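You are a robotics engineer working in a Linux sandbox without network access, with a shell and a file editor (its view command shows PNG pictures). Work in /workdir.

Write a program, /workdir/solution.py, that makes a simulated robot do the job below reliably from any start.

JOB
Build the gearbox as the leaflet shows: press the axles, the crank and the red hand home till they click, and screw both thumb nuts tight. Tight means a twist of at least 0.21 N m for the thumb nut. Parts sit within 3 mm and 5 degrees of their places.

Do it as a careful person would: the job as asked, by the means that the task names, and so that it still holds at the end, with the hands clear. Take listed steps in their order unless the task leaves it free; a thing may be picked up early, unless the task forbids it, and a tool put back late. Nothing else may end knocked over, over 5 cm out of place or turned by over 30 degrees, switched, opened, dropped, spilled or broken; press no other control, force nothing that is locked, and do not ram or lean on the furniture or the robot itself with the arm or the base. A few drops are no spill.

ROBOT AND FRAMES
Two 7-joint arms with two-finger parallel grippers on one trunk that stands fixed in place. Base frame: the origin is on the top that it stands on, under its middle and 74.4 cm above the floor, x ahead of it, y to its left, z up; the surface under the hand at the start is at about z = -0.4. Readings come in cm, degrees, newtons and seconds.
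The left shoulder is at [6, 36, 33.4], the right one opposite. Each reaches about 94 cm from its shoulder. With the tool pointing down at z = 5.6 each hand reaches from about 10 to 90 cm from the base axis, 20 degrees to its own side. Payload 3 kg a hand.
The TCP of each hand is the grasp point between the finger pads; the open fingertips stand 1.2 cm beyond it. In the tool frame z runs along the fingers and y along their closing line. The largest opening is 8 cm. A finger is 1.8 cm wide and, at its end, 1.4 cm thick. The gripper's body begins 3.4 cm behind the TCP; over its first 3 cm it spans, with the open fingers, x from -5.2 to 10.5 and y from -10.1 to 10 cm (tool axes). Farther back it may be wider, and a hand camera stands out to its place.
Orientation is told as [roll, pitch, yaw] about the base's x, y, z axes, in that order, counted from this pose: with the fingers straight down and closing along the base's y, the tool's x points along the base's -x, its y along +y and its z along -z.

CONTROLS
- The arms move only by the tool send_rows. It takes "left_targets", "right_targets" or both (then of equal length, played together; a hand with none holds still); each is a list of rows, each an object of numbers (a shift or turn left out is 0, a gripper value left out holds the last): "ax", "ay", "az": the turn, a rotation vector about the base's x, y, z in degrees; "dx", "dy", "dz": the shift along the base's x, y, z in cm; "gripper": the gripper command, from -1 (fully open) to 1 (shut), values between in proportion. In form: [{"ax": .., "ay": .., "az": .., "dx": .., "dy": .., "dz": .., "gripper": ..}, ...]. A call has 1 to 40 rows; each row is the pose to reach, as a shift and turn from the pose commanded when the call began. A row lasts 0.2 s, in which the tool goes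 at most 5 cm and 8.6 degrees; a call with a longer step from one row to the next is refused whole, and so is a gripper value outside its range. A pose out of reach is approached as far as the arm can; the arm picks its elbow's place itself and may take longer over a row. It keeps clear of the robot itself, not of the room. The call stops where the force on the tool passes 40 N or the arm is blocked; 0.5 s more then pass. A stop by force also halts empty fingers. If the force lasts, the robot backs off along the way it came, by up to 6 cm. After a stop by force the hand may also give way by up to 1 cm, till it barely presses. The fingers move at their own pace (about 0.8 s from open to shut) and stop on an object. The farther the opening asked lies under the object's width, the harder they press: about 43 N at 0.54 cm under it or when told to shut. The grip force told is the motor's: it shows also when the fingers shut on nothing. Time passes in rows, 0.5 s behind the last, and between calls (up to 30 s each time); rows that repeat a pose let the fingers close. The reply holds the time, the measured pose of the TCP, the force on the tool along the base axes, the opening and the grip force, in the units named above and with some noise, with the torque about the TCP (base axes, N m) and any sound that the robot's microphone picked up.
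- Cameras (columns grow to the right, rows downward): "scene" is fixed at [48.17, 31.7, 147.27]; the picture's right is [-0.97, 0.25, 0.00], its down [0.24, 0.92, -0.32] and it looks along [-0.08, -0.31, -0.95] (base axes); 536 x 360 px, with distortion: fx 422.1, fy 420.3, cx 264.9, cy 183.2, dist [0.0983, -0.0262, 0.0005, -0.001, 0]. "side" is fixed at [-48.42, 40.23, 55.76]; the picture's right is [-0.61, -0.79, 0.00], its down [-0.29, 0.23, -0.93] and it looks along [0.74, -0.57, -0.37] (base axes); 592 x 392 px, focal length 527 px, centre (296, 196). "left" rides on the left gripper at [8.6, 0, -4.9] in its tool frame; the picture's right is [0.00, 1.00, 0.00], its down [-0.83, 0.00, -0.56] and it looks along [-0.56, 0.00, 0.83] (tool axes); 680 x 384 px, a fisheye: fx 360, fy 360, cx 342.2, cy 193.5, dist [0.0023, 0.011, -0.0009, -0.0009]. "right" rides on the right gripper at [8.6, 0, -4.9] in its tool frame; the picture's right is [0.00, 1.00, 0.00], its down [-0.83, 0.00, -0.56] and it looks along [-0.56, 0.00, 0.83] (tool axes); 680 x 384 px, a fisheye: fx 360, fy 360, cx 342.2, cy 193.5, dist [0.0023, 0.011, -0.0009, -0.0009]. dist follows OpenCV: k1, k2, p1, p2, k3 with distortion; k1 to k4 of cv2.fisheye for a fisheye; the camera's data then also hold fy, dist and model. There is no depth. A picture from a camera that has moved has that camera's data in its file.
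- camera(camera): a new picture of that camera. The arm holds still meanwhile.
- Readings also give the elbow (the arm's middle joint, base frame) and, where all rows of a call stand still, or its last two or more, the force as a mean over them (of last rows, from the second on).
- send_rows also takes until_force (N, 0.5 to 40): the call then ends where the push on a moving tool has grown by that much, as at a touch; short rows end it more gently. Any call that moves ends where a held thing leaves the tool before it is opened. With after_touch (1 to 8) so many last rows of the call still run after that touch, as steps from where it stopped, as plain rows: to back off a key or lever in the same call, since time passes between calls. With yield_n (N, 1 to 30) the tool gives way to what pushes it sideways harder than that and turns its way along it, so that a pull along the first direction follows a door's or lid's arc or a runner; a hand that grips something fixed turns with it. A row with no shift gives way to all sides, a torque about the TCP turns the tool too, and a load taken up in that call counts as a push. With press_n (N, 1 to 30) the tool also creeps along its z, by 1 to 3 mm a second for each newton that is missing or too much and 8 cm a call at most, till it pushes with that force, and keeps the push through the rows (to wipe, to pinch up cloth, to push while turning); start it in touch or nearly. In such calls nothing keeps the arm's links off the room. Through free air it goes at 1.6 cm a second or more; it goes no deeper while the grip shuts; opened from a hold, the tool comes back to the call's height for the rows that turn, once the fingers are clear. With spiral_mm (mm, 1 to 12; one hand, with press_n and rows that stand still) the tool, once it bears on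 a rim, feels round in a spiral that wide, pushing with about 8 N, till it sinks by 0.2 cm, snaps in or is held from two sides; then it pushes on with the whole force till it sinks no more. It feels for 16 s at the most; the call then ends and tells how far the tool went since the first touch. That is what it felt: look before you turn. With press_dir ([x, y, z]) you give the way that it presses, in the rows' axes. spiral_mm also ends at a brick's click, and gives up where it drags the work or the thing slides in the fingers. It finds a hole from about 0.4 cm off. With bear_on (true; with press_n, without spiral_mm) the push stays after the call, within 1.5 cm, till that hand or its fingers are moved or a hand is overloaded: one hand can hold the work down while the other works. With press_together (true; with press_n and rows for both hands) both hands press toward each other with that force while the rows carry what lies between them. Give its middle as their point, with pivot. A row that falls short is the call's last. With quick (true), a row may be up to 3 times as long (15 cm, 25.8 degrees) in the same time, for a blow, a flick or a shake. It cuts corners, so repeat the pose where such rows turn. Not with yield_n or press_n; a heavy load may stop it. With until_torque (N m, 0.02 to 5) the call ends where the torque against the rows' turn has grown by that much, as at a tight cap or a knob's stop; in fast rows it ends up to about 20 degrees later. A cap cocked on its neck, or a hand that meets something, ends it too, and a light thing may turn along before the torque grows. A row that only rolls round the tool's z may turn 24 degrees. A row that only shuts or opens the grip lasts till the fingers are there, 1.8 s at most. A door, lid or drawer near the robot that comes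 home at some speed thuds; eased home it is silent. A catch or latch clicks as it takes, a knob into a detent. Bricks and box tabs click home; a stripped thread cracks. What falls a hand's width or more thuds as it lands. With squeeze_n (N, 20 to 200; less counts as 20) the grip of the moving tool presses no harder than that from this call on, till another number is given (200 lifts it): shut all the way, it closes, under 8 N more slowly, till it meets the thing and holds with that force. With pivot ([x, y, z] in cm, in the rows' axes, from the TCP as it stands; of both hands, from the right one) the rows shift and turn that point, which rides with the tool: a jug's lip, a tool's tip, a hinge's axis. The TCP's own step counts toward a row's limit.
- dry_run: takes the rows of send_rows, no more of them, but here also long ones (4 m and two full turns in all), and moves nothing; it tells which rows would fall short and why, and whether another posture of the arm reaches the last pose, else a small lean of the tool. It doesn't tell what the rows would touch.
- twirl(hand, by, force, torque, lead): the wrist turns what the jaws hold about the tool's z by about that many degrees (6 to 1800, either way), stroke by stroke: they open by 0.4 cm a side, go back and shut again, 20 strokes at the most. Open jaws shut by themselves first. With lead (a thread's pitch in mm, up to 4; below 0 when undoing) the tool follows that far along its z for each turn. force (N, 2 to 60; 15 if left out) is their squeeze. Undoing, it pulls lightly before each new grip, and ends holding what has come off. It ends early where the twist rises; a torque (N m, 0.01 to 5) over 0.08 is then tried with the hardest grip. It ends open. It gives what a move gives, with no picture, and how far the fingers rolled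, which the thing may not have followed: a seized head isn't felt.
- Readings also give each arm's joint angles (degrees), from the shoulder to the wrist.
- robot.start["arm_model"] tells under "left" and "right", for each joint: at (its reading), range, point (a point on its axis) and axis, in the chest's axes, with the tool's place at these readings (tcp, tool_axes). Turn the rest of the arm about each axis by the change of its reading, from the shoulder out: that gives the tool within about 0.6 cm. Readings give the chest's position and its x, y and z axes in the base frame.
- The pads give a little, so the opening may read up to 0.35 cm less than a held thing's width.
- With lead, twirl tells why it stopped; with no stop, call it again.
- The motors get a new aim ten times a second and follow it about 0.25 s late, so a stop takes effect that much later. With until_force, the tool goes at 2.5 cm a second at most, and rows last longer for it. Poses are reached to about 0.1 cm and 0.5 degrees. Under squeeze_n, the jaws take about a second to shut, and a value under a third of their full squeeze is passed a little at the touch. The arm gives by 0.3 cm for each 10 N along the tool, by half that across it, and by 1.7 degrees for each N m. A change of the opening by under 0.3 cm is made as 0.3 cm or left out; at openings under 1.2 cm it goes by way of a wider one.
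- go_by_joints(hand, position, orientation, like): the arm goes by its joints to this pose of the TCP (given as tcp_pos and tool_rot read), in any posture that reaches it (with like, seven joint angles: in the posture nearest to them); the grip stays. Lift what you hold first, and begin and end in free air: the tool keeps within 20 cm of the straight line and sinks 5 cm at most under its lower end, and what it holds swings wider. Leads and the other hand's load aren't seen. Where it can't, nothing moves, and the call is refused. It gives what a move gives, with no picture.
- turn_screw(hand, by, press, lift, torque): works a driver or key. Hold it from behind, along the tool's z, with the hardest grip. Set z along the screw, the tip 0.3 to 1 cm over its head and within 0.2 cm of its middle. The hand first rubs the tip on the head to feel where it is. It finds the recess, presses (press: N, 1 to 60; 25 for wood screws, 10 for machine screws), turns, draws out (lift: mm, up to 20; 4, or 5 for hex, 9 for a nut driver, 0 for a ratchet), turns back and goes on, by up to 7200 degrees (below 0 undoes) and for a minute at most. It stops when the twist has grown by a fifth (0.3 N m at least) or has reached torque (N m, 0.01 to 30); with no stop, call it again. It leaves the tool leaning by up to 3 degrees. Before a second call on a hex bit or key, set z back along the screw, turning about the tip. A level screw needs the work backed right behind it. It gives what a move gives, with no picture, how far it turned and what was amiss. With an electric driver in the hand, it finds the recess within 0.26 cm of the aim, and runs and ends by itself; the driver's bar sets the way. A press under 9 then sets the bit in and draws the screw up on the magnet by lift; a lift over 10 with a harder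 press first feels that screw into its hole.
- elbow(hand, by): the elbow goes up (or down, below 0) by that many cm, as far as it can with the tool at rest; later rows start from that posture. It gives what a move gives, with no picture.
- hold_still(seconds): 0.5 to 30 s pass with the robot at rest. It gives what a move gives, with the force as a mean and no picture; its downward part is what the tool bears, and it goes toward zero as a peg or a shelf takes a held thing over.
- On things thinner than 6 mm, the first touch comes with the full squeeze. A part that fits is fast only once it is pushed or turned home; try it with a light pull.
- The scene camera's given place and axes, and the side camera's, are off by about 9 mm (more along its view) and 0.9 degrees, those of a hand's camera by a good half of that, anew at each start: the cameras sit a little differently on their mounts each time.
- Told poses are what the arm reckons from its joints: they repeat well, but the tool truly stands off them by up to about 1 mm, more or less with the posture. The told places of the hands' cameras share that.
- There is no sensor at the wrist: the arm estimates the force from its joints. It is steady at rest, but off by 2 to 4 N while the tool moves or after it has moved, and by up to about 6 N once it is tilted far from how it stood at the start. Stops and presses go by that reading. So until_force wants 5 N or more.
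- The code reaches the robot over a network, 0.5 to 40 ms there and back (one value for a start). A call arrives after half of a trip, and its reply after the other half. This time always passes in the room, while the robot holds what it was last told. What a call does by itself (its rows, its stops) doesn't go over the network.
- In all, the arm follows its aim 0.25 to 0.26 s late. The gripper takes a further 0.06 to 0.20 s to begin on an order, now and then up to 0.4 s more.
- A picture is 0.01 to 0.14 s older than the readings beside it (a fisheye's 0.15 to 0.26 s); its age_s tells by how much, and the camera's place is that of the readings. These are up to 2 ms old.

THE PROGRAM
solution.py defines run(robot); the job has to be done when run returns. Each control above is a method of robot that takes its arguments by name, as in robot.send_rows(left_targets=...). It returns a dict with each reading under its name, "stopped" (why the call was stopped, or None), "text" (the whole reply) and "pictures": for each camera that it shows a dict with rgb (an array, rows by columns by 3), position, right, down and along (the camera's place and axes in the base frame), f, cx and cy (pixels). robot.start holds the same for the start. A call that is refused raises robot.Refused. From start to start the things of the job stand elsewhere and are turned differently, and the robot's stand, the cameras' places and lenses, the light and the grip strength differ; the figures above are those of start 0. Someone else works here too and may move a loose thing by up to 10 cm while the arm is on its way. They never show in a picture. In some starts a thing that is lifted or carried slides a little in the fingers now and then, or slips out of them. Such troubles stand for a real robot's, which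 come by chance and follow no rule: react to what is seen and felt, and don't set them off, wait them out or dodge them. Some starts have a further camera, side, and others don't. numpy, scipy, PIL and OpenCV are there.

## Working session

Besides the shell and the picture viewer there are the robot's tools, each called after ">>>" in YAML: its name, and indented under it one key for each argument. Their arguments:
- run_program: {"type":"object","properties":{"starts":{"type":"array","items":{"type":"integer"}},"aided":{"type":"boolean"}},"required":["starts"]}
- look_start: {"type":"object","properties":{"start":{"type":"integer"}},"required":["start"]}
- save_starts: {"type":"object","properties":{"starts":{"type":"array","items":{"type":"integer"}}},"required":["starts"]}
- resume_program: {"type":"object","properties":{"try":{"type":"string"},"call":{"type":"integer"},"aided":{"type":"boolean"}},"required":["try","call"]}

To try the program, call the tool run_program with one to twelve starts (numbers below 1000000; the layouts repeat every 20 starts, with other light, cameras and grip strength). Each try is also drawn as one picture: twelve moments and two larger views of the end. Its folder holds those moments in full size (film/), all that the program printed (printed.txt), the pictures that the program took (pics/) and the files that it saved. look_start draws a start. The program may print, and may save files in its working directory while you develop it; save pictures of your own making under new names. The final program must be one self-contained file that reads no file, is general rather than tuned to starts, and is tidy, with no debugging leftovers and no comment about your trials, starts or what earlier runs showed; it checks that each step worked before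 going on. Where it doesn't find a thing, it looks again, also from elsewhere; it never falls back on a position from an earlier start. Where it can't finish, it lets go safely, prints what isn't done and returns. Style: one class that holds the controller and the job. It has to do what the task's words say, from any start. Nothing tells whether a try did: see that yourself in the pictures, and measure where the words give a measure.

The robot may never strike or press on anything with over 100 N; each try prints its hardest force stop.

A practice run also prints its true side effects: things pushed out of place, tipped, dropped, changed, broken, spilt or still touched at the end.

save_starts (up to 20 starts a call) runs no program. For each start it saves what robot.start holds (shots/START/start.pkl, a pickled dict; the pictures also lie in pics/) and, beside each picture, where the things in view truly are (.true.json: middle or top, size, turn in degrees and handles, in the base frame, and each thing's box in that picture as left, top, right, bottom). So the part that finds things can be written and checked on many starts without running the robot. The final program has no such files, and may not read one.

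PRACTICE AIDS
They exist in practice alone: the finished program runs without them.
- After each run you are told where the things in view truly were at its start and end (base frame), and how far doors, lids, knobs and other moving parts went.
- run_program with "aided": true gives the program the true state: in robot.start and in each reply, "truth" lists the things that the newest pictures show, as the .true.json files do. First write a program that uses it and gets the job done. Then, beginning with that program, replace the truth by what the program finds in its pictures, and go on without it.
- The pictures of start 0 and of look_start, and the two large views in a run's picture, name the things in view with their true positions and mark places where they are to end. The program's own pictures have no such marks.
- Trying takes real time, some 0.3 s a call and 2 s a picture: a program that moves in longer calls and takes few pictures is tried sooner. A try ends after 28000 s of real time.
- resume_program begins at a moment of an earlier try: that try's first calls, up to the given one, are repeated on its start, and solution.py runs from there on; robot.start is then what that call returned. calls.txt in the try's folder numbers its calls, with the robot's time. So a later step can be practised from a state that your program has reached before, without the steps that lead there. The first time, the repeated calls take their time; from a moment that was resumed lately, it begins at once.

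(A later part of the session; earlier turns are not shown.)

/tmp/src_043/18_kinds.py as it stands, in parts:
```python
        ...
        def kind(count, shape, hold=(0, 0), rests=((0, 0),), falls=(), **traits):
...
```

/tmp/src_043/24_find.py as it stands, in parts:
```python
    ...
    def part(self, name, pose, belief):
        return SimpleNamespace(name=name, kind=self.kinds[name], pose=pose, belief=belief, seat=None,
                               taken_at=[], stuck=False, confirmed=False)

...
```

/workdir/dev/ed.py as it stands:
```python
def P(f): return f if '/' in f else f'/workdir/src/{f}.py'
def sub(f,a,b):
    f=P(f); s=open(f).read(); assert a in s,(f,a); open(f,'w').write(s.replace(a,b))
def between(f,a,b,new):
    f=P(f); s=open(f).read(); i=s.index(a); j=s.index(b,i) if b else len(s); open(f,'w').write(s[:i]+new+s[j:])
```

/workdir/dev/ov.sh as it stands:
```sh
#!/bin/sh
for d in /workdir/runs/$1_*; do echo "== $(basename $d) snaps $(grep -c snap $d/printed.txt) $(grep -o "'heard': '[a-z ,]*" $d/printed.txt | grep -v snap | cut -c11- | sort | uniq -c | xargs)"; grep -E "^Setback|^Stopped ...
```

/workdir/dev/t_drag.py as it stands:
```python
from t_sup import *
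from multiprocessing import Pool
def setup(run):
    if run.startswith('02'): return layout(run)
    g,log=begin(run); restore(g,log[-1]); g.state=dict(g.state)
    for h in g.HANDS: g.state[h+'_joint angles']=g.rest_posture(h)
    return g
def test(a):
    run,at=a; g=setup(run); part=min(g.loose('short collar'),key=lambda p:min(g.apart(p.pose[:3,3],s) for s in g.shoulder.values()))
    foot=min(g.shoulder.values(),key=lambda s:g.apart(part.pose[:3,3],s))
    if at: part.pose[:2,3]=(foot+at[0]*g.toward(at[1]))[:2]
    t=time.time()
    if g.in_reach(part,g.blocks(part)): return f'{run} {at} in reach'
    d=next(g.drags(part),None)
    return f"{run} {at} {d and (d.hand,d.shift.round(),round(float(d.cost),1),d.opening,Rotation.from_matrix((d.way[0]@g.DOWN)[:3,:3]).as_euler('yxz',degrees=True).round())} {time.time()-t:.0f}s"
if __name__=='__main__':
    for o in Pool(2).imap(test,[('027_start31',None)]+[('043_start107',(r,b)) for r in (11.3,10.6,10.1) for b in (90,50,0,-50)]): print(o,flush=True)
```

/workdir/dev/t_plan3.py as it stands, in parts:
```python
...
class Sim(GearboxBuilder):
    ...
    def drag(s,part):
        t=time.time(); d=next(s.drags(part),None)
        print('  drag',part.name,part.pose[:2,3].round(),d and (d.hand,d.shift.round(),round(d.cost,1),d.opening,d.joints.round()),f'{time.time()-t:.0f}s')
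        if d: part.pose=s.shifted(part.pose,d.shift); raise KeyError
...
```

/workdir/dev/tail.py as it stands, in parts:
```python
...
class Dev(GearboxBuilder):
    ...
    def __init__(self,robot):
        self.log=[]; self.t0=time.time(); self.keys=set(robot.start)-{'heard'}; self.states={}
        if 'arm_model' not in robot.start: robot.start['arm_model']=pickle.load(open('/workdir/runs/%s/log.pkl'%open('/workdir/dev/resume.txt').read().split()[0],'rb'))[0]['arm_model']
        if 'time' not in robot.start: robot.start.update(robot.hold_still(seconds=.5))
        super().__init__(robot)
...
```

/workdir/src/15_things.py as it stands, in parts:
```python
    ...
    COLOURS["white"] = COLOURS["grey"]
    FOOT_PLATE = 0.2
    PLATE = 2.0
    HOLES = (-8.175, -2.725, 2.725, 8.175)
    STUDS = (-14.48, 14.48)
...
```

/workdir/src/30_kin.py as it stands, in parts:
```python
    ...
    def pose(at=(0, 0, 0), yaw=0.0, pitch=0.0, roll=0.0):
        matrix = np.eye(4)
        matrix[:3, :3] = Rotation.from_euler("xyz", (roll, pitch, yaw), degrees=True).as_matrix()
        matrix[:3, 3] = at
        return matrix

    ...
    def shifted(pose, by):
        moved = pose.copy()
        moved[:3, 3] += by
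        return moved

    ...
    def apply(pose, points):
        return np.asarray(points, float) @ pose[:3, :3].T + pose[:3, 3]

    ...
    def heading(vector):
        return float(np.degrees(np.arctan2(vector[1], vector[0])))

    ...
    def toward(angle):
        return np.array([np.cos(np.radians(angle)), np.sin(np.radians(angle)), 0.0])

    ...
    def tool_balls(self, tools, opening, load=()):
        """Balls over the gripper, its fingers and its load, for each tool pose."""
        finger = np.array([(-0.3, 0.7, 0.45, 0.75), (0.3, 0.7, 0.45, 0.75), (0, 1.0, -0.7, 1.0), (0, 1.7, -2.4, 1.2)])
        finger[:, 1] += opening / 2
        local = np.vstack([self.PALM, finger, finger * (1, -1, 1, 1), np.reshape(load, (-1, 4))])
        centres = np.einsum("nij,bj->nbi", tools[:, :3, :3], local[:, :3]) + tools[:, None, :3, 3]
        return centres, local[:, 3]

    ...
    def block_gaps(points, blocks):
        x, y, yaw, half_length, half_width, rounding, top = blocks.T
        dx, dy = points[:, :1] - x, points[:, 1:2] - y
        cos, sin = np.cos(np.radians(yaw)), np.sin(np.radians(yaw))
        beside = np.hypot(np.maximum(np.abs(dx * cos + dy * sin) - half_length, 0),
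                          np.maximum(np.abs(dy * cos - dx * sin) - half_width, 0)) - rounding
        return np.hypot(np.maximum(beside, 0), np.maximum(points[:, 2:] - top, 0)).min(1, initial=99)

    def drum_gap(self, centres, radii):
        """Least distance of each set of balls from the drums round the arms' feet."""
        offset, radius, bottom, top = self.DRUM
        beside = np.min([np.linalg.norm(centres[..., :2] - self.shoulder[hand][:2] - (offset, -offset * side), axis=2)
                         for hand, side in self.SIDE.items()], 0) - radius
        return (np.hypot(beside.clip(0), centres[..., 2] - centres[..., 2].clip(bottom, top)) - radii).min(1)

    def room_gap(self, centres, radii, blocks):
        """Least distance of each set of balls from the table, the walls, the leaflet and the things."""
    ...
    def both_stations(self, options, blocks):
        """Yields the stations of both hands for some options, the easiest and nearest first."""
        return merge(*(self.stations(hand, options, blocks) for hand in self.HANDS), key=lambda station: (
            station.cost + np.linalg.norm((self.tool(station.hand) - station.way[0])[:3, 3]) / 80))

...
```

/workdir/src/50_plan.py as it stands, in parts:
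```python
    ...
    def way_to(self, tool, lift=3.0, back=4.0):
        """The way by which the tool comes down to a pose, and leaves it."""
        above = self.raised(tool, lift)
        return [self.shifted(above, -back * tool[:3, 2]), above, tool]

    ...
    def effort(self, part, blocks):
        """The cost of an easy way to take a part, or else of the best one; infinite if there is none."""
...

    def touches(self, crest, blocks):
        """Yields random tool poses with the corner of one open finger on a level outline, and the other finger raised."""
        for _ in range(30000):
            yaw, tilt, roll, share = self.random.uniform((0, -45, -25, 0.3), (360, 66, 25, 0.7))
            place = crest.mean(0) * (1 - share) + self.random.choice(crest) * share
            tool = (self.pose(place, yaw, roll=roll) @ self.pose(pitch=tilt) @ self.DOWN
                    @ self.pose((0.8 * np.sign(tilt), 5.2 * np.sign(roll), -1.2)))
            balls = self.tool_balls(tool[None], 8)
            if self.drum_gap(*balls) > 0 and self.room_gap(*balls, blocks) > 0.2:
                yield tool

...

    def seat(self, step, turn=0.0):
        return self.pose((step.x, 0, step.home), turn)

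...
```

```bash
cd /workdir; sh dev/ov.sh 047_start107 | cut -c1-600; awk '/^STATE/,0' runs/047_start31/printed.txt | grep -v '^part\|^    #\|agree\|picked' | cut -c1-150 | head -50
```

```text
== 047_start107_* snaps  
STATE 79
table -0.18
  pick tall collar right [ 6.44 14.03 -0.19] tilt 20 w 1.8 cost 2.14 [ 35.  27.  46. 134.   0.  32.  75.]
  put down tall collar [24.    4.   -0.18] 1.0
  drag short collar right [4.41 2.35 0.  ] [-18.  23. 104.] [ 4.33 18.23  4.12] [ 32.  43.  49. 134. -12.  11. -18.]
Setback: no hand got at the short collar.
  located short collar [12.7  21.39 -0.18] -> [12.71 21.35 -0.18] up 1.0 belief 0.75
  drag short collar right [2.19 2.05 0.  ] [-19. -11. 103.] [17.02 22.76  3.15] [ 83.  33.  -3. 130.   1.  -5. -25.]
Setback: no hand got at the short collar.
  located short collar [14.9  23.39 -0.18] -> [14.68 23.38 -0.18] up 1.0 belief 0.86
  pick short collar right [14.68 23.38 -0.18] tilt -20 w 1.8 cost 2.17 [ 41.  35.  36. 126.  -7.  16. -57.]
  put down short collar [28.   10.   -0.18] 1.0
  drag short collar right [ 5.   -0.21  0.  ] [ 54. -18.  -0.] [14.41 23.29  3.73] [58. 54. 13. 85. 33. 80. 61.]
Setback: no hand got at the short collar.
  located short collar [18.35 27.86 -0.18] -> [13.27 28.08 -0.2 ] up 1.0 belief 0.72
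STEP 0 # 206 axle -8.175 t 422.4 real 513 base [25.15 24.43 -0.18] -130.37
  pick axle right [42.16 38.81  0.26] tilt -20 w 0.8 cost 0.54 [63. 52.  2. 73. -1. 35. -3.]
STEP 1 # 234 axle -2.725 t 496.8 real 586 base [25.13 24.41 -0.18] -130.27
  pick axle left [51.76 46.02  0.26] tilt 32 w 0.8 cost 0.88 [-10.  24.  -2. 113.  -2.  75.  -4.]
STEP 2 # 260 axle 2.725 t 538.8 real 637 base [25.12 24.31 -0.18] -130.33
  pick axle left [48.56 43.62  0.26] tilt 41 w 0.8 cost 1.37 [ -9.  25.  -1. 112.  -1.  83.  -2.]
STEP 3 # 286 axle 8.175 t 577.4 real 686 base [25.14 24.33 -0.18] -130.34
  pick axle left [45.36 41.21  0.26] tilt 32 w 0.8 cost 0.83 [ -7.  14.  -0. 129.  -0.  70.  -0.]
STEP 4 # 312 short collar -8.175 t 616.4 real 742 base [25.14 24.34 -0.18] -130.3
  pick short collar right [28.   10.   -0.18] tilt 20 w 1.8 cost 0.48 [ 52.  28.  10. 117.   2.  54.  17.]
STEP 5 # 335 short collar -2.725 t 651.9 real 783 base [25.15 24.43 -0.18] -130.45
Setback: no hand got at the short collar.
  located short collar [13.27 28.08 -0.2 ] -> [13.23 28.22 -0.2 ] up 1.0 belief 0.87
Setback: no hand got at the short collar.
  located short collar [13.23 28.22 -0.2 ] -> [13.33 28.   -0.2 ] up 1.0 belief 0.56
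Setback: no hand got at the short collar.
  located short collar [13.33 28.   -0.2 ] -> [13.25 28.22 -0.2 ] up 1.0 belief 0.86
Setback: no hand got at the short collar.
  located short collar [13.25 28.22 -0.2 ] -> [13.27 28.12 -0.18] up 1.0 belief 0.78
Setback: no hand got at the short collar.
  located short collar [13.27 28.12 -0.18] -> [13.22 28.03 -0.18] up 1.0 belief 0.85
Setback: no hand got at the short collar.
  located short collar [13.22 28.03 -0.18] -> [13.29 27.96 -0.18] up 1.0 belief 0.6
Setback: no hand got at the short collar.
  located short collar [13.29 27.96 -0.18] -> [13.25 28.17 -0.18] up 1.0 belief 0.85
Setback: no hand got at the short collar.
  located short collar [13.25 28.17 -0.18] -> [13.26 28.12 -0.18] up 1.0 belief 0.8
Setback: no hand got at the short collar.
  located short collar [13.26 28.12 -0.18] -> [13.21 28.02 -0.18] up 1.0 belief 0.85
Setback: no hand got at the short collar.
  located short collar [13.21 28.02 -0.18] -> [13.26 28.1  -0.18] up 1.0 belief 0.79
Setback: no hand got at the short collar.
  located short collar [13.26 28.1  -0.18] -> [13.23 28.08 -0.18] up 1.0 belief 0.86
Setback: no hand got at the short collar.
  located short collar [13.23 28.08 -0.18] -> [13.24 28.13 -0.18] up 1.0 belief 0.79grep: /workdir/runs/047_start107_*/printed.txt: No such file or directory
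grep: /workdir/runs/047_start107_*/printed.txt: No such file or directory
grep: /workdir/runs/047_start107_*/printed.txt: No such file or directory
```

```bash
cd /workdir && cat dev/ov.sh; grep -v '^part\|^    #\|agree\|picked\|^STEP\|  pick \|feel' runs/047_start107/printed.txt | cut -c1-140; grep -c snap runs/047_start107/printed.txt; awk '/drag short collar right \[ 5. /,/^Setback/' runs/047_start31/printed.txt | sed "s/'\(left\|right\) hand out of reach, approached as far as the arm can'//; s/ Tz [-0-9.]*//" | cut -c1-200
```

```text
#!/bin/sh
for d in /workdir/runs/$1_*; do echo "== $(basename $d) snaps $(grep -c snap $d/printed.txt) $(grep -o "'heard': '[a-z ,]*" $d/printed.txt | grep -v snap | cut -c11- | sort | uniq -c | xargs)"; grep -E "^Setback|^Stopped|^The gear|Traceback|DROP|located" $d/printed.txt | sed 's/  */ /g; s/Setback: //' | cut -c1-120 | uniq -c | sed 's/^ *1 //' | head -${2:-24}; done
STATE 91
table -0.44
  put down bridge [58.   -2.   -0.44] 1.0
Setback: the axle slipped.
  located axle [28.9  47.33  8.05] -> [34.15 25.64 -0.03] up 0.0 belief 0.83
  drag axle right [1.96 2.27 0.  ] [-0. -5. 82.] [39.09 27.3   1.97] [ 69.  51.  -7.  86.   1.  41. -18.]
Setback: no hand got at the axle.
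  located axle [36.11 27.91 -0.03] -> [35.51 27.91 -0.03] up 0.0 belief 0.95
  put down axle [40.   20.    0.05] 0.0
  base moved [-0.05 -0.15  0.01]
  free turn 48
  free turn 40
  free turn 120
  free turn 120
  put down crank [42.   22.   -0.44] 1.0
The gearbox is built.
END t 1771.7 real 3313
                                                                                                                                            
6
  drag short collar right [ 5.   -0.21  0.  ] [ 54. -18.  -0.] [14.41 23.29  3.73] [58. 54. 13. 85. 33. 80. 61.]
    #165 r send  [29.06  8.9   8.26] [ -0.1 -20.1 133. ] F [-0.6 -1.3 -0.6] op 7.99 0.0  
    #166 r go_b  [34.47 19.58 15.15] [  0.3 -20.  133. ] F [-1.6 -0.4 -0.9] op 7.99 0.0  
    #167 r go_b  [15.65 23.54  5.06] [-29.4  49.9 -23.5] F [-3.3 -1.4 -0.8] op 7.99 0.1  
    #168 r send  [14.37 23.28  4.23] [-29.3  50.  -23.4] F [-3.2 -1.6 -1.1] op 7.99 0.0  
    #169 r send {'until_force': 7} [14.44 23.37  3.82] [-28.8  50.1 -23.1] F [-3.6 -1.6  0.7] op 7.99 0.0 the force on the tool changed by as much as was asked 
    #170 r send  [14.4  23.31  4.05] [-28.9  50.1 -23.1] F [-3.9 -1.2 -0.4] op 7.99 0.2  
    #171 r send {'until_force': 7} [14.46 23.39  3.82] [-28.7  50.2 -23. ] F [-3.5 -1.4  1.4] op 7.99 0.1 the force on the tool changed by as much as was asked 
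    #172 r send  [14.43 23.33  3.74] [-28.1  50.4 -22.5] F [-3.3 -2.8  7.6] op 7.94 0.0  
    #173 r send {'until_force': 20} [19.3  23.14  3.66] [-28.4  49.6 -22.5] F [-7.2 -0.9  8.1] op 7.99 0.1  
    #174 r send  [19.3  23.14  3.66] [-28.4  49.5 -22.5] F [-7.2 -0.9  8. ] op 7.99 0.0  
    #175 r send  [19.42 23.09  4.57] [-28.9  50.  -23.1] F [-3.5 -0.1 -0.5] op 7.99 0.1  
    #176 r send  [20.62 23.31  5.5 ] [-29.   50.1 -23.2] F [-4.7  0.3 -0.6] op 7.99 0.1  
Setback: no hand got at the short collar.
```

```bash
cd /workdir && cat > /tmp/e8.py <<'EOF'
import sys; sys.path.insert(0,'/workdir/dev')
from ed import *
between('50_plan','    def touches','    def seat','''    def touches(self, crest, blocks, batch=2000):
        """Yields random offsets from the middle of a crest, each with a tool pose that sets one open finger there."""
        for _ in range(100):
            offsets = self.random.choice(crest - crest.mean(0), batch) * self.random.uniform(0, 0.7, (batch, 1))
            angles = self.random.uniform((-45, -25, 0), (66, 25, 360), (batch, 3))
            corners = np.c_[np.sign(angles[:, :2]) * (-0.8, -5.2), np.full(batch, 1.2)]
            tools = np.tile(np.eye(4), (batch, 1, 1))
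            tools[:, :3, :3] = Rotation.from_euler("yxz", angles, degrees=True).as_matrix() @ self.DOWN[:3, :3]
            tools[:, :3, 3] = crest.mean(0) + offsets - np.einsum("nij,nj->ni", tools[:, :3, :3], corners)
            balls = self.tool_balls(tools, 8)
            free = (self.drum_gap(*balls) > 0) & (self.room_gap(*balls, blocks) > 0.2)
            yield from zip(offsets[free], tools[free])

    def ways_out(self, part, blocks):
        """The straight ways along the table that bring a part into reach, as costs and shifts, the best first."""
        outline, ways = self.apply(part.pose, self.balls(part.kind)[:, :3]), []
        around = blocks[blocks[:, -1] > outline[:, 2].min()]
        for far, turn in product((3, 5, 7, 11, 15, 19), range(0, 360, 15)):
            shifts = np.arange(far + 1)[:, None] * self.toward(self.heading(part.pose[:3, 0]) + turn)
            gaps = [self.block_gaps(outline + shift, around).min() for shift in shifts]
            if min(gaps[1:]) > min(gaps[0] - 0.1, 0.3) and gaps[-1] > 0.3 and sum(cost < 3 for cost, _ in ways) < 16:
                moved = self.part(part.name, self.shifted(part.pose, shifts[-1]), 1)
                ways.append((self.effort(moved, blocks) + far / 15, shifts))
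        return sorted((way for way in ways if way[0] < np.inf), key=lambda way: way[0])

    def drags(self, part):
        """The stations at which a fingertip on the top of a part can draw it into reach, the best first.

        A drag is the worse the more it tends to tip the part.
        """
        corners, blocks, found = self.apply(part.pose, part.kind.corners), self.blocks(part), []
        touches = list(islice(self.touches(corners[corners[:, 2] > corners[:, 2].max() - 0.2], blocks), 400))
        for cost, shifts in self.ways_out(part, blocks) if touches else ():
            lever = self.FRICTION * np.ptp(corners[:, 2]) * shifts[1]
            options = [SimpleNamespace(
                way=self.way_to(tool, 0.5, 1.5) + [self.shifted(tool, by) for by in shifts[1::2]], shift=shifts[-1],
                opening=8, cost=cost + tool[2, 2] + 8 * np.linalg.norm(offset + lever) / part.kind.length)
                for offset, tool in touches if len(found) < 12]
            found += islice(self.both_stations(options, blocks), 1)
        return sorted(found, key=lambda station: station.cost)

''')
sub('15_things','''    FOOT_PLATE = 0.2
''','''    FOOT_PLATE = 0.2
    FRICTION = 0.5
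''')
sub('/workdir/dev/t_drag.py','next(g.drags(part),None)','next(iter(g.drags(part)),None)')
sub('/workdir/dev/t_drag.py','d.opening,',"(g.apply(d.way[2],[(-.8*np.sign(-d.way[2][2,0]*-1),s,1.2) for s in (5.2,-5.2)])-part.pose[:3,3])[:,:2].round(1).tolist(),")
sub('/workdir/dev/t_plan3.py','next(s.drags(part),None)','next(iter(s.drags(part)),None)')
EOF
python3 /tmp/e8.py; grep -n FOOT_PLATE src/*.py; OMP_NUM_THREADS=1 timeout 570 python3 dev/t_drag.py
```

```text
src/15_things.py:20:    FOOT_PLATE = 0.2
src/24_find.py:10:            low = np.clip(self.FOOT_PLATE - pose[2, 3], low, kind.height)multiprocessing.pool.RemoteTraceback: 
"""
Traceback (most recent call last):
  File "/workdir/dev/t_drag.py", line 13, in test
    if g.in_reach(part,g.blocks(part)): return f'{run} {at} in reach'
       ^^^^^^^^^^
AttributeError: 'GearboxBuilder' object has no attribute 'in_reach'
"""

The above exception was the direct cause of the following exception:

Traceback (most recent call last):
  File "/workdir/dev/t_drag.py", line 17, in <module>
    for o in Pool(2).imap(test,[('027_start31',None)]+[('043_start107',(r,b)) for r in (11.3,10.6,10.1) for b in (90,50,0,-50)]): print(o,flush=True)
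             ~~~~~~~~~~~~^^^^^^^^^^^^^^^^^^^^^^^^^^^^^^^^^^^^^^^^^^^^^^^^^^^^^^^^^^^^^^^^^^^^^^^^^^^^^^^^^^^^^^^^^^^^^^^^^^^^^^^
AttributeError: 'GearboxBuilder' object has no attribute 'in_reach'
```

```bash
cd /workdir && ls && ls src dev && wc -l src/*.py && cat dev/t_drag.py && cat dev/fresh.py
```

```text
data
dev
mk.sh
pics
runs
shots
solution.py
src
start0
v
dev:
aid.py
base.py
collect.py
ed.py
fresh.py
fresh_drop.py
fresh_dry.py
fresh_hook.py
geo.py
kin.py
lg.sh
mont.py
nuts.py
nuts2.py
nuts3.py
off.py
ov.sh
patch.py
presses.py
replay.py
resume.txt
seq.py
sum.sh
t_body.py
t_collar.py
t_drag.py
t_drag2.py
t_drag3.py
t_drop.py
t_drop2.py
t_dry.py
t_dry2.py
t_find.py
t_from.py
t_hand.py
t_hit.py
t_id.py
t_iou.py
t_loc.py
t_plan.py
t_plan2.py
t_plan3.py
t_slide.py
t_sup.py
t_x.py
tail.py
why.py

src:
10_head.py
15_things.py
16_init.py
18_kinds.py
20_see.py
22_fit.py
24_find.py
30_kin.py
40_survey.py
50_plan.py
60_handle.py
    63 src/10_head.py
    37 src/15_things.py
    39 src/16_init.py
    53 src/18_kinds.py
    84 src/20_see.py
   116 src/22_fit.py
   212 src/24_find.py
   430 src/30_kin.py
   200 src/40_survey.py
   225 src/50_plan.py
   338 src/60_handle.py
  1797 total
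from t_sup import *
from multiprocessing import Pool
def setup(run):
    if run.startswith('02'): return layout(run)
    g,log=begin(run); restore(g,log[-1]); g.state=dict(g.state)
    for h in g.HANDS: g.state[h+'_joint angles']=g.rest_posture(h)
    return g
def test(a):
    run,at=a; g=setup(run); part=min(g.loose('short collar'),key=lambda p:min(g.apart(p.pose[:3,3],s) for s in g.shoulder.values()))
    foot=min(g.shoulder.values(),key=lambda s:g.apart(part.pose[:3,3],s))
    if at: part.pose[:2,3]=(foot+at[0]*g.toward(at[1]))[:2]
    t=time.time()
    if g.in_reach(part,g.blocks(part)): return f'{run} {at} in reach'
    d=next(iter(g.drags(part)),None)
    return f"{run} {at} {d and (d.hand,d.shift.round(),round(float(d.cost),1),(g.apply(d.way[2],[(-.8*np.sign(-d.way[2][2,0]*-1),s,1.2) for s in (5.2,-5.2)])-part.pose[:3,3])[:,:2].round(1).tolist(),Rotation.from_matrix((d.way[0]@g.DOWN)[:3,:3]).as_euler('yxz',degrees=True).round())} {time.time()-t:.0f}s"
if __name__=='__main__':
    for o in Pool(2).imap(test,[('027_start31',None)]+[('043_start107',(r,b)) for r in (11.3,10.6,10.1) for b in (90,50,0,-50)]): print(o,flush=True)
self.states[self.n]=pickle.dumps(dict({k:getattr(self,k) for k in 'parts base seating table wood margin free walls tints backward'.split()},index=0)); print('STATE',self.n)
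```

```bash
cd /workdir && cat src/50_plan.py
```

```text
    # ================================================================== choosing how to take a part
    def way_to(self, tool, lift=3.0, back=4.0):
        """The way by which the tool comes down to a pose, and leaves it."""
        above = self.raised(tool, lift)
        return [self.shifted(above, -back * tool[:3, 2]), above, tool]

    def holds(self, part):
        """Ways to close the fingers on a part: its pose once held, the pads' place and heading, its width there."""
        def hold(at, yaw, width, cost=0.0, swivel=0):
            place = self.apply(pose, at)
            return SimpleNamespace(pose=self.pose(place, swivel) @ self.shifted(pose, -place), place=place, yaw=yaw + swivel,
                                   width=width, span=width + abs(swivel) / 19, cost=cost + abs(swivel) / 25)

        kind = part.kind
        for pose in (part.pose, part.pose @ self.pose((0, 0, kind.height), roll=180))[:kind.ends]:
            facing = self.heading(pose[:3, 2])
            if kind.ends == 2 and pose[2, 2] < -0.5:
                continue
            if abs(pose[2, 2]) > 0.995 or part.name == "bridge":
                for shift, skew in product(kind.shifts, kind.skews):
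                    yield hold((shift, 0, kind.grip), self.heading(pose[:3, 0]) + skew, kind.width, abs(shift) / 6)
            elif part.name == "crank" or pose[2, 2] < -0.5:
                line = self.toward(facing + 90) @ pose[:3, :3]
                across = kind.corners @ line
                yield hold(line * (across.min() + across.max()) / 2 + (0, 0, 1.45), facing, np.ptp(across))
            else:
                for swivel in (0, 25, -25, 50, -50) if kind.top > 3 else (0,):
                    yield hold((0, 0, kind.grip + 0.3), facing, kind.width, 0, swivel)
                    if part.name == "axle":
                        yield hold((0, 0, 4.2), facing, kind.width, 0.7, swivel)
            ends = [(0, kind.top)] + [(3.33, kind.height)] * (part.name == "crank")
            for (x, length), swivel in product(ends, (0, 30, -30)) if abs(pose[2, 2]) < 0.2 else ():
                yield hold((x, 0, length / 2), facing + 90, length, length / 8, swivel)

    def hang(self, tool):
        """How far the fingers' corners and the gripper's body reach down from the middle of the pads."""
        return (0.85 * abs(tool[2, 2]) + 0.9 * abs(tool[2, 0]),
                (self.PALM[:, 3] - (self.PALM[:, :3] - (0, 0, self.PAD)) @ tool[2, :3]).max())

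    def grasps(self, part, tilt, play=0.0):
        """The holds of a part as options for the tool, which leans about the fingers' closing line.

        A tool that leans far may also stay back a little and hold the part with the tips of its pads.
        """
        heights = self.apply(part.pose, part.kind.corners)[:, 2]
        floor = max(heights.min(), self.table)
        lift = max([3 + 1.5 * bool(self.holders_of(part.pose))]
                   + [self.table + step.entry + 1 - floor for step in self.steps if self.on_pin(part.pose, step)])
        for hold, turn, back in product(self.holds(part), (0, 180), (0, 0.4, 0.7) if tilt > 45 else (0,)):
            tool = self.pose(hold.place + back * self.toward(hold.yaw + turn), hold.yaw + turn, tilt) @ self.DOWN
            corner, body = self.hang(tool)
            tool[2, 3] = max(tool[2, 3] + (corner - 0.85 - back) * (hold.pose[2, 2] > 0.995),
                             floor + 0.05 + corner, self.table + 0.1 + body)
            if tool[2, 3] - corner + back < heights.max() - 0.45 and hold.span < 7.6:
                tool = self.shifted(tool, -self.PAD * tool[:3, 2])
                held = np.linalg.inv(tool) @ hold.pose
                yield SimpleNamespace(part=part, pose=hold.pose, held=held, width=hold.width, tilt=tilt,
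                                      way=self.way_to(tool, lift), opening=min(hold.span + play, 8),
                                      sags=np.linalg.norm(held[:3, 3]) > 8, cost=hold.cost + (tilt / 36) ** 2 + 2 * back)

    def pickups(self, hand, part, tilt, blocks):
        """The stations at which a hand can take a part; of a round one that stands, only the best."""
        alike = part.kind.turns == 1 and abs(part.pose[2, 2]) > 0.995
        for play in (1.8, 0.7):
            found = list(islice(self.stations(hand, self.grasps(part, tilt, play), blocks), 1 if alike else None))
            if found:
                break
        return found

    def all_pickups(self, part, blocks):
        return (pickup for tilt, hand in product(self.TILTS, self.HANDS) for pickup in self.pickups(hand, part, tilt, blocks))

    def effort(self, part, blocks):
        """The cost of an easy way to take a part, or else of the best one; infinite if there is none."""
        least = np.inf
        for pickup in self.all_pickups(part, blocks):
            least = least if pickup.sags else min(least, pickup.cost)
            if least < 2:
                break
        return least

    def touches(self, crest, blocks, batch=2000):
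        """Yields random offsets from the middle of a crest, each with a tool pose that sets one open finger there."""
        for _ in range(100):
            offsets = self.random.choice(crest - crest.mean(0), batch) * self.random.uniform(0, 0.7, (batch, 1))
            angles = self.random.uniform((-45, -25, 0), (66, 25, 360), (batch, 3))
            corners = np.c_[np.sign(angles[:, :2]) * (-0.8, -5.2), np.full(batch, 1.2)]
            tools = np.tile(np.eye(4), (batch, 1, 1))
            tools[:, :3, :3] = Rotation.from_euler("yxz", angles, degrees=True).as_matrix() @ self.DOWN[:3, :3]
            tools[:, :3, 3] = crest.mean(0) + offsets - np.einsum("nij,nj->ni", tools[:, :3, :3], corners)
            balls = self.tool_balls(tools, 8)
            free = (self.drum_gap(*balls) > 0) & (self.room_gap(*balls, blocks) > 0.2)
            yield from zip(offsets[free], tools[free])

    def ways_out(self, part, blocks):
        """The straight ways along the table that bring a part into reach, as costs and shifts, the best first."""
        outline, ways = self.apply(part.pose, self.balls(part.kind)[:, :3]), []
        around = blocks[blocks[:, -1] > outline[:, 2].min()]
        for far, turn in product((3, 5, 7, 11, 15, 19), range(0, 360, 15)):
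            shifts = np.arange(far + 1)[:, None] * self.toward(self.heading(part.pose[:3, 0]) + turn)
            gaps = [self.block_gaps(outline + shift, around).min() for shift in shifts]
            if min(gaps[1:]) > min(gaps[0] - 0.1, 0.3) and gaps[-1] > 0.3 and sum(cost < 3 for cost, _ in ways) < 16:
                moved = self.part(part.name, self.shifted(part.pose, shifts[-1]), 1)
                ways.append((self.effort(moved, blocks) + far / 15, shifts))
        return sorted((way for way in ways if way[0] < np.inf), key=lambda way: way[0])

    def drags(self, part):
        """The stations at which a fingertip on the top of a part can draw it into reach, the best first.

        A drag is the worse the more it tends to tip the part.
        """
        corners, blocks, found = self.apply(part.pose, part.kind.corners), self.blocks(part), []
        touches = list(islice(self.touches(corners[corners[:, 2] > corners[:, 2].max() - 0.2], blocks), 400))
        for cost, shifts in self.ways_out(part, blocks) if touches else ():
            lever = self.FRICTION * np.ptp(corners[:, 2]) * shifts[1]
            options = [SimpleNamespace(
                way=self.way_to(tool, 0.5, 1.5) + [self.shifted(tool, by) for by in shifts[1::2]], shift=shifts[-1],
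                opening=8, cost=cost + tool[2, 2] + 8 * np.linalg.norm(offset + lever) / part.kind.length)
                for offset, tool in touches if len(found) < 12]
            found += islice(self.both_stations(options, blocks), 1)
        return sorted(found, key=lambda station: station.cost)

    def seat(self, step, turn=0.0):
        return self.pose((step.x, 0, step.home), turn)

    def on_pin(self, pose, step):
        """Whether a part in some pose is, at any depth, on the pin or in the hole of a step."""
        pose = np.linalg.inv(self.base.pose) @ pose
        return pose[2, 2] > 0.95 and self.apart(pose[:3, 3], (step.x, 0)) < 1.15 and pose[2, 3] < step.entry - 0.1

    def approach(self, step, held, turn):
        """Tool poses for a step: over its hole or pin, at its mouth, and as far down as the hand may follow."""
        home = self.base.pose @ self.seat(step, turn) @ np.linalg.inv(held)
        mouth = self.raised(home, step.entry - step.home)
        return [self.raised(mouth, 3), mouth, self.raised(home, max(self.table + step.entry - 2.9 - home[2, 3], 0))]

    def deliveries(self, hand, step, held, blocks):
        """Yields the stations at which a hand that holds a part so can do a step, the best first."""
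        kind = self.kinds[step.name]
        turns = {1: range(0, 360, 15), 2: (0, 180)}.get(kind.turns, (0,)) if self.rightable(held) else ()
        return self.stations(hand, [SimpleNamespace(way=self.approach(step, held, turn), opening=kind.width + 1,
                                                    turn=turn, cost=max(0.6 + held[2, 2], 0)) for turn in turns], blocks)

    @staticmethod
    def rightable(held):
        """Whether leaning the tool brings a part that is held so upright."""
        return held[2, 2] < -0.05 and abs(held[1, 2]) < 0.2

    def free_spots(self, part, hands, blocks):
        """Yields bare places of the table, some way apart; first the roomy ones near the part and in easy reach."""
        spots = np.array(list(product(range(4, 70, 2), range(-84, 85, 2), [self.table])))
        room = np.min([self.block_gaps(spots, blocks), self.margin[self.cells(spots)] - 6, np.hypot(*spots.T[:2]) - 16,
                       cv2.distanceTransform(self.wood, cv2.DIST_L2, 5)[self.cells(spots)]], 0) - part.kind.width / 2
        strain = np.max([np.abs(np.hypot(*(spots - self.shoulder[hand]).T[:2]) - 52) for hand in hands], 0)
        cost = np.linalg.norm(spots - part.pose[:3, 3], axis=1) - 8 * np.minimum(room, 6) + 5 * np.maximum(strain - 16, 0)
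        cost[(room < 2) | (strain > 28)] = np.inf
        while cost.min() < np.inf:
            spot = spots[cost.argmin()]
            cost[np.linalg.norm(spots - spot, axis=1) < 5] = np.inf
            yield spot

    def setdowns(self, pickup, held, taker):
        """Yields stations at which a held part can be put down for a hand to take it anew: upright, or else lying."""
        part, kind = pickup.part, pickup.part.kind
        blocks, outline = self.blocks(part, True), self.balls(kind)[:, :3]
        pitches = {np.degrees(np.arctan2(held[0, 2], -held[2, 2])).clip(-41, 66), pickup.tilt, -24, -35, 50, 56}
        leans = {pitch: np.degrees(np.arccos((self.pose(pitch=pitch) @ self.DOWN @ held)[2, 2].clip(-1, 1))) for pitch in pitches}
        standing = {pitch: lean / 40 for pitch, lean in leans.items() if lean < kind.sway}
        lying = {pitch: 3 + (lean - 90) ** 2 / 800 for pitch, lean in leans.items()
                 if abs(lean - 90) < 36 and (pitch == pickup.tilt or abs(held[1, 2]) < 0.2)}
        for costs, hand, tilt in (standing, taker.hand, taker.tilt), (lying, taker.hand, -20), (lying, pickup.hand, -20):
            for spot in islice(self.free_spots(part, (pickup.hand, hand), blocks), 40 * bool(costs)):
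                options = []
                for pitch, turn in product(costs, range(0, 360, 30)):
                    tool = self.pose(yaw=self.heading(pickup.way[-1][:3, 1]) + turn, pitch=pitch) @ self.DOWN
                    foot = self.apply(tool @ held, kind.corners)[:, 2].min()
                    tool[:3, 3] = (*(spot - (tool @ held)[:3, 3])[:2], self.table + 0.1 - foot)
                    under = self.apply(tool @ held, outline) * (1, 1, 0)
                    if self.block_gaps(under, blocks).min() > 2 and self.wood[self.cells(under)].all():
                        options.append(SimpleNamespace(way=self.way_to(tool), opening=min(pickup.width + 1.2, 8),
                                                       cost=costs[pitch]))
                for station in islice(self.stations(pickup.hand, options, blocks), 1 + 3 * (kind.turns > 1)):
                    station.pose = station.way[-1] @ held
                    if costs is standing:
                        station.pose = self.pose((*station.pose[:2, 3], self.table), self.heading(station.pose[:3, 0]))
                    onward = self.pickups(hand, self.part(part.name, station.pose, 1), tilt, blocks)
                    if any(self.rightable(each.held) for each in onward):
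                        yield station

    def takers(self, step, blocks):
        """For each hand that can do a step with a part taken upright, the easiest lean of its tool."""
        model = self.part(step.name, self.pose((0, 0, self.table)), 1)
        for hand in self.HANDS:
            best = SimpleNamespace(cost=np.inf)
            for tilt in self.TILTS:
                for grasp in islice(self.grasps(model, tilt), 1 if model.kind.turns == 1 else None):
                    for delivery in islice(self.deliveries(hand, step, grasp.held, blocks), int(grasp.cost < best.cost)):
                        if grasp.cost + 1.5 * delivery.cost < best.cost:
                            best = SimpleNamespace(hand=hand, tilt=tilt, cost=grasp.cost + 1.5 * delivery.cost)
            if best.cost < np.inf:
                yield best

    def plan(self, step, parts):
        """The best pickup of one of some parts for a step, and the taker for whom to put it down first, if any."""
        least, best, pickups = np.inf, (None, None), []
        for part in parts:
            blocks = self.blocks(part)
            for tilt, hand in product(self.TILTS + (-10, -24) * bool(part.pose[2, 2] < 0.95), self.HANDS):
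                for pickup in self.pickups(hand, part, tilt, blocks) if (tilt / 36) ** 2 + 0.2 < least else ():
                    pickups.append(pickup)
                    for delivery in islice(self.deliveries(hand, step, pickup.held, blocks), 1):
                        askew = pickup.pose[2, 2] < 0.995 or pickup.pose[2, 3] > self.table + 3.5 or pickup.sags
                        cost = pickup.cost + 1.5 * delivery.cost + 4 * (askew and part.kind.sway > 0)
                        if cost < least and pickup.width == part.kind.width:
                            least, best = cost, (pickup, None)
        takers = list(self.takers(step, self.blocks(parts[0]))) if least > 1.5 else []
        for pickup, taker in sorted(product(pickups, takers), key=lambda pair: (
                not self.rightable(pair[0].held), pair[0].cost + pair[1].cost)):
            cost = 1.2 + pickup.cost + taker.cost
            if cost + 0.3 + 3 * (not self.rightable(pickup.held)) < least:
                for setdown in islice(self.setdowns(pickup, pickup.held, taker), 1):
                    if cost + setdown.cost < least:
                        least, best = cost + setdown.cost, (pickup, taker)
        return best
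```

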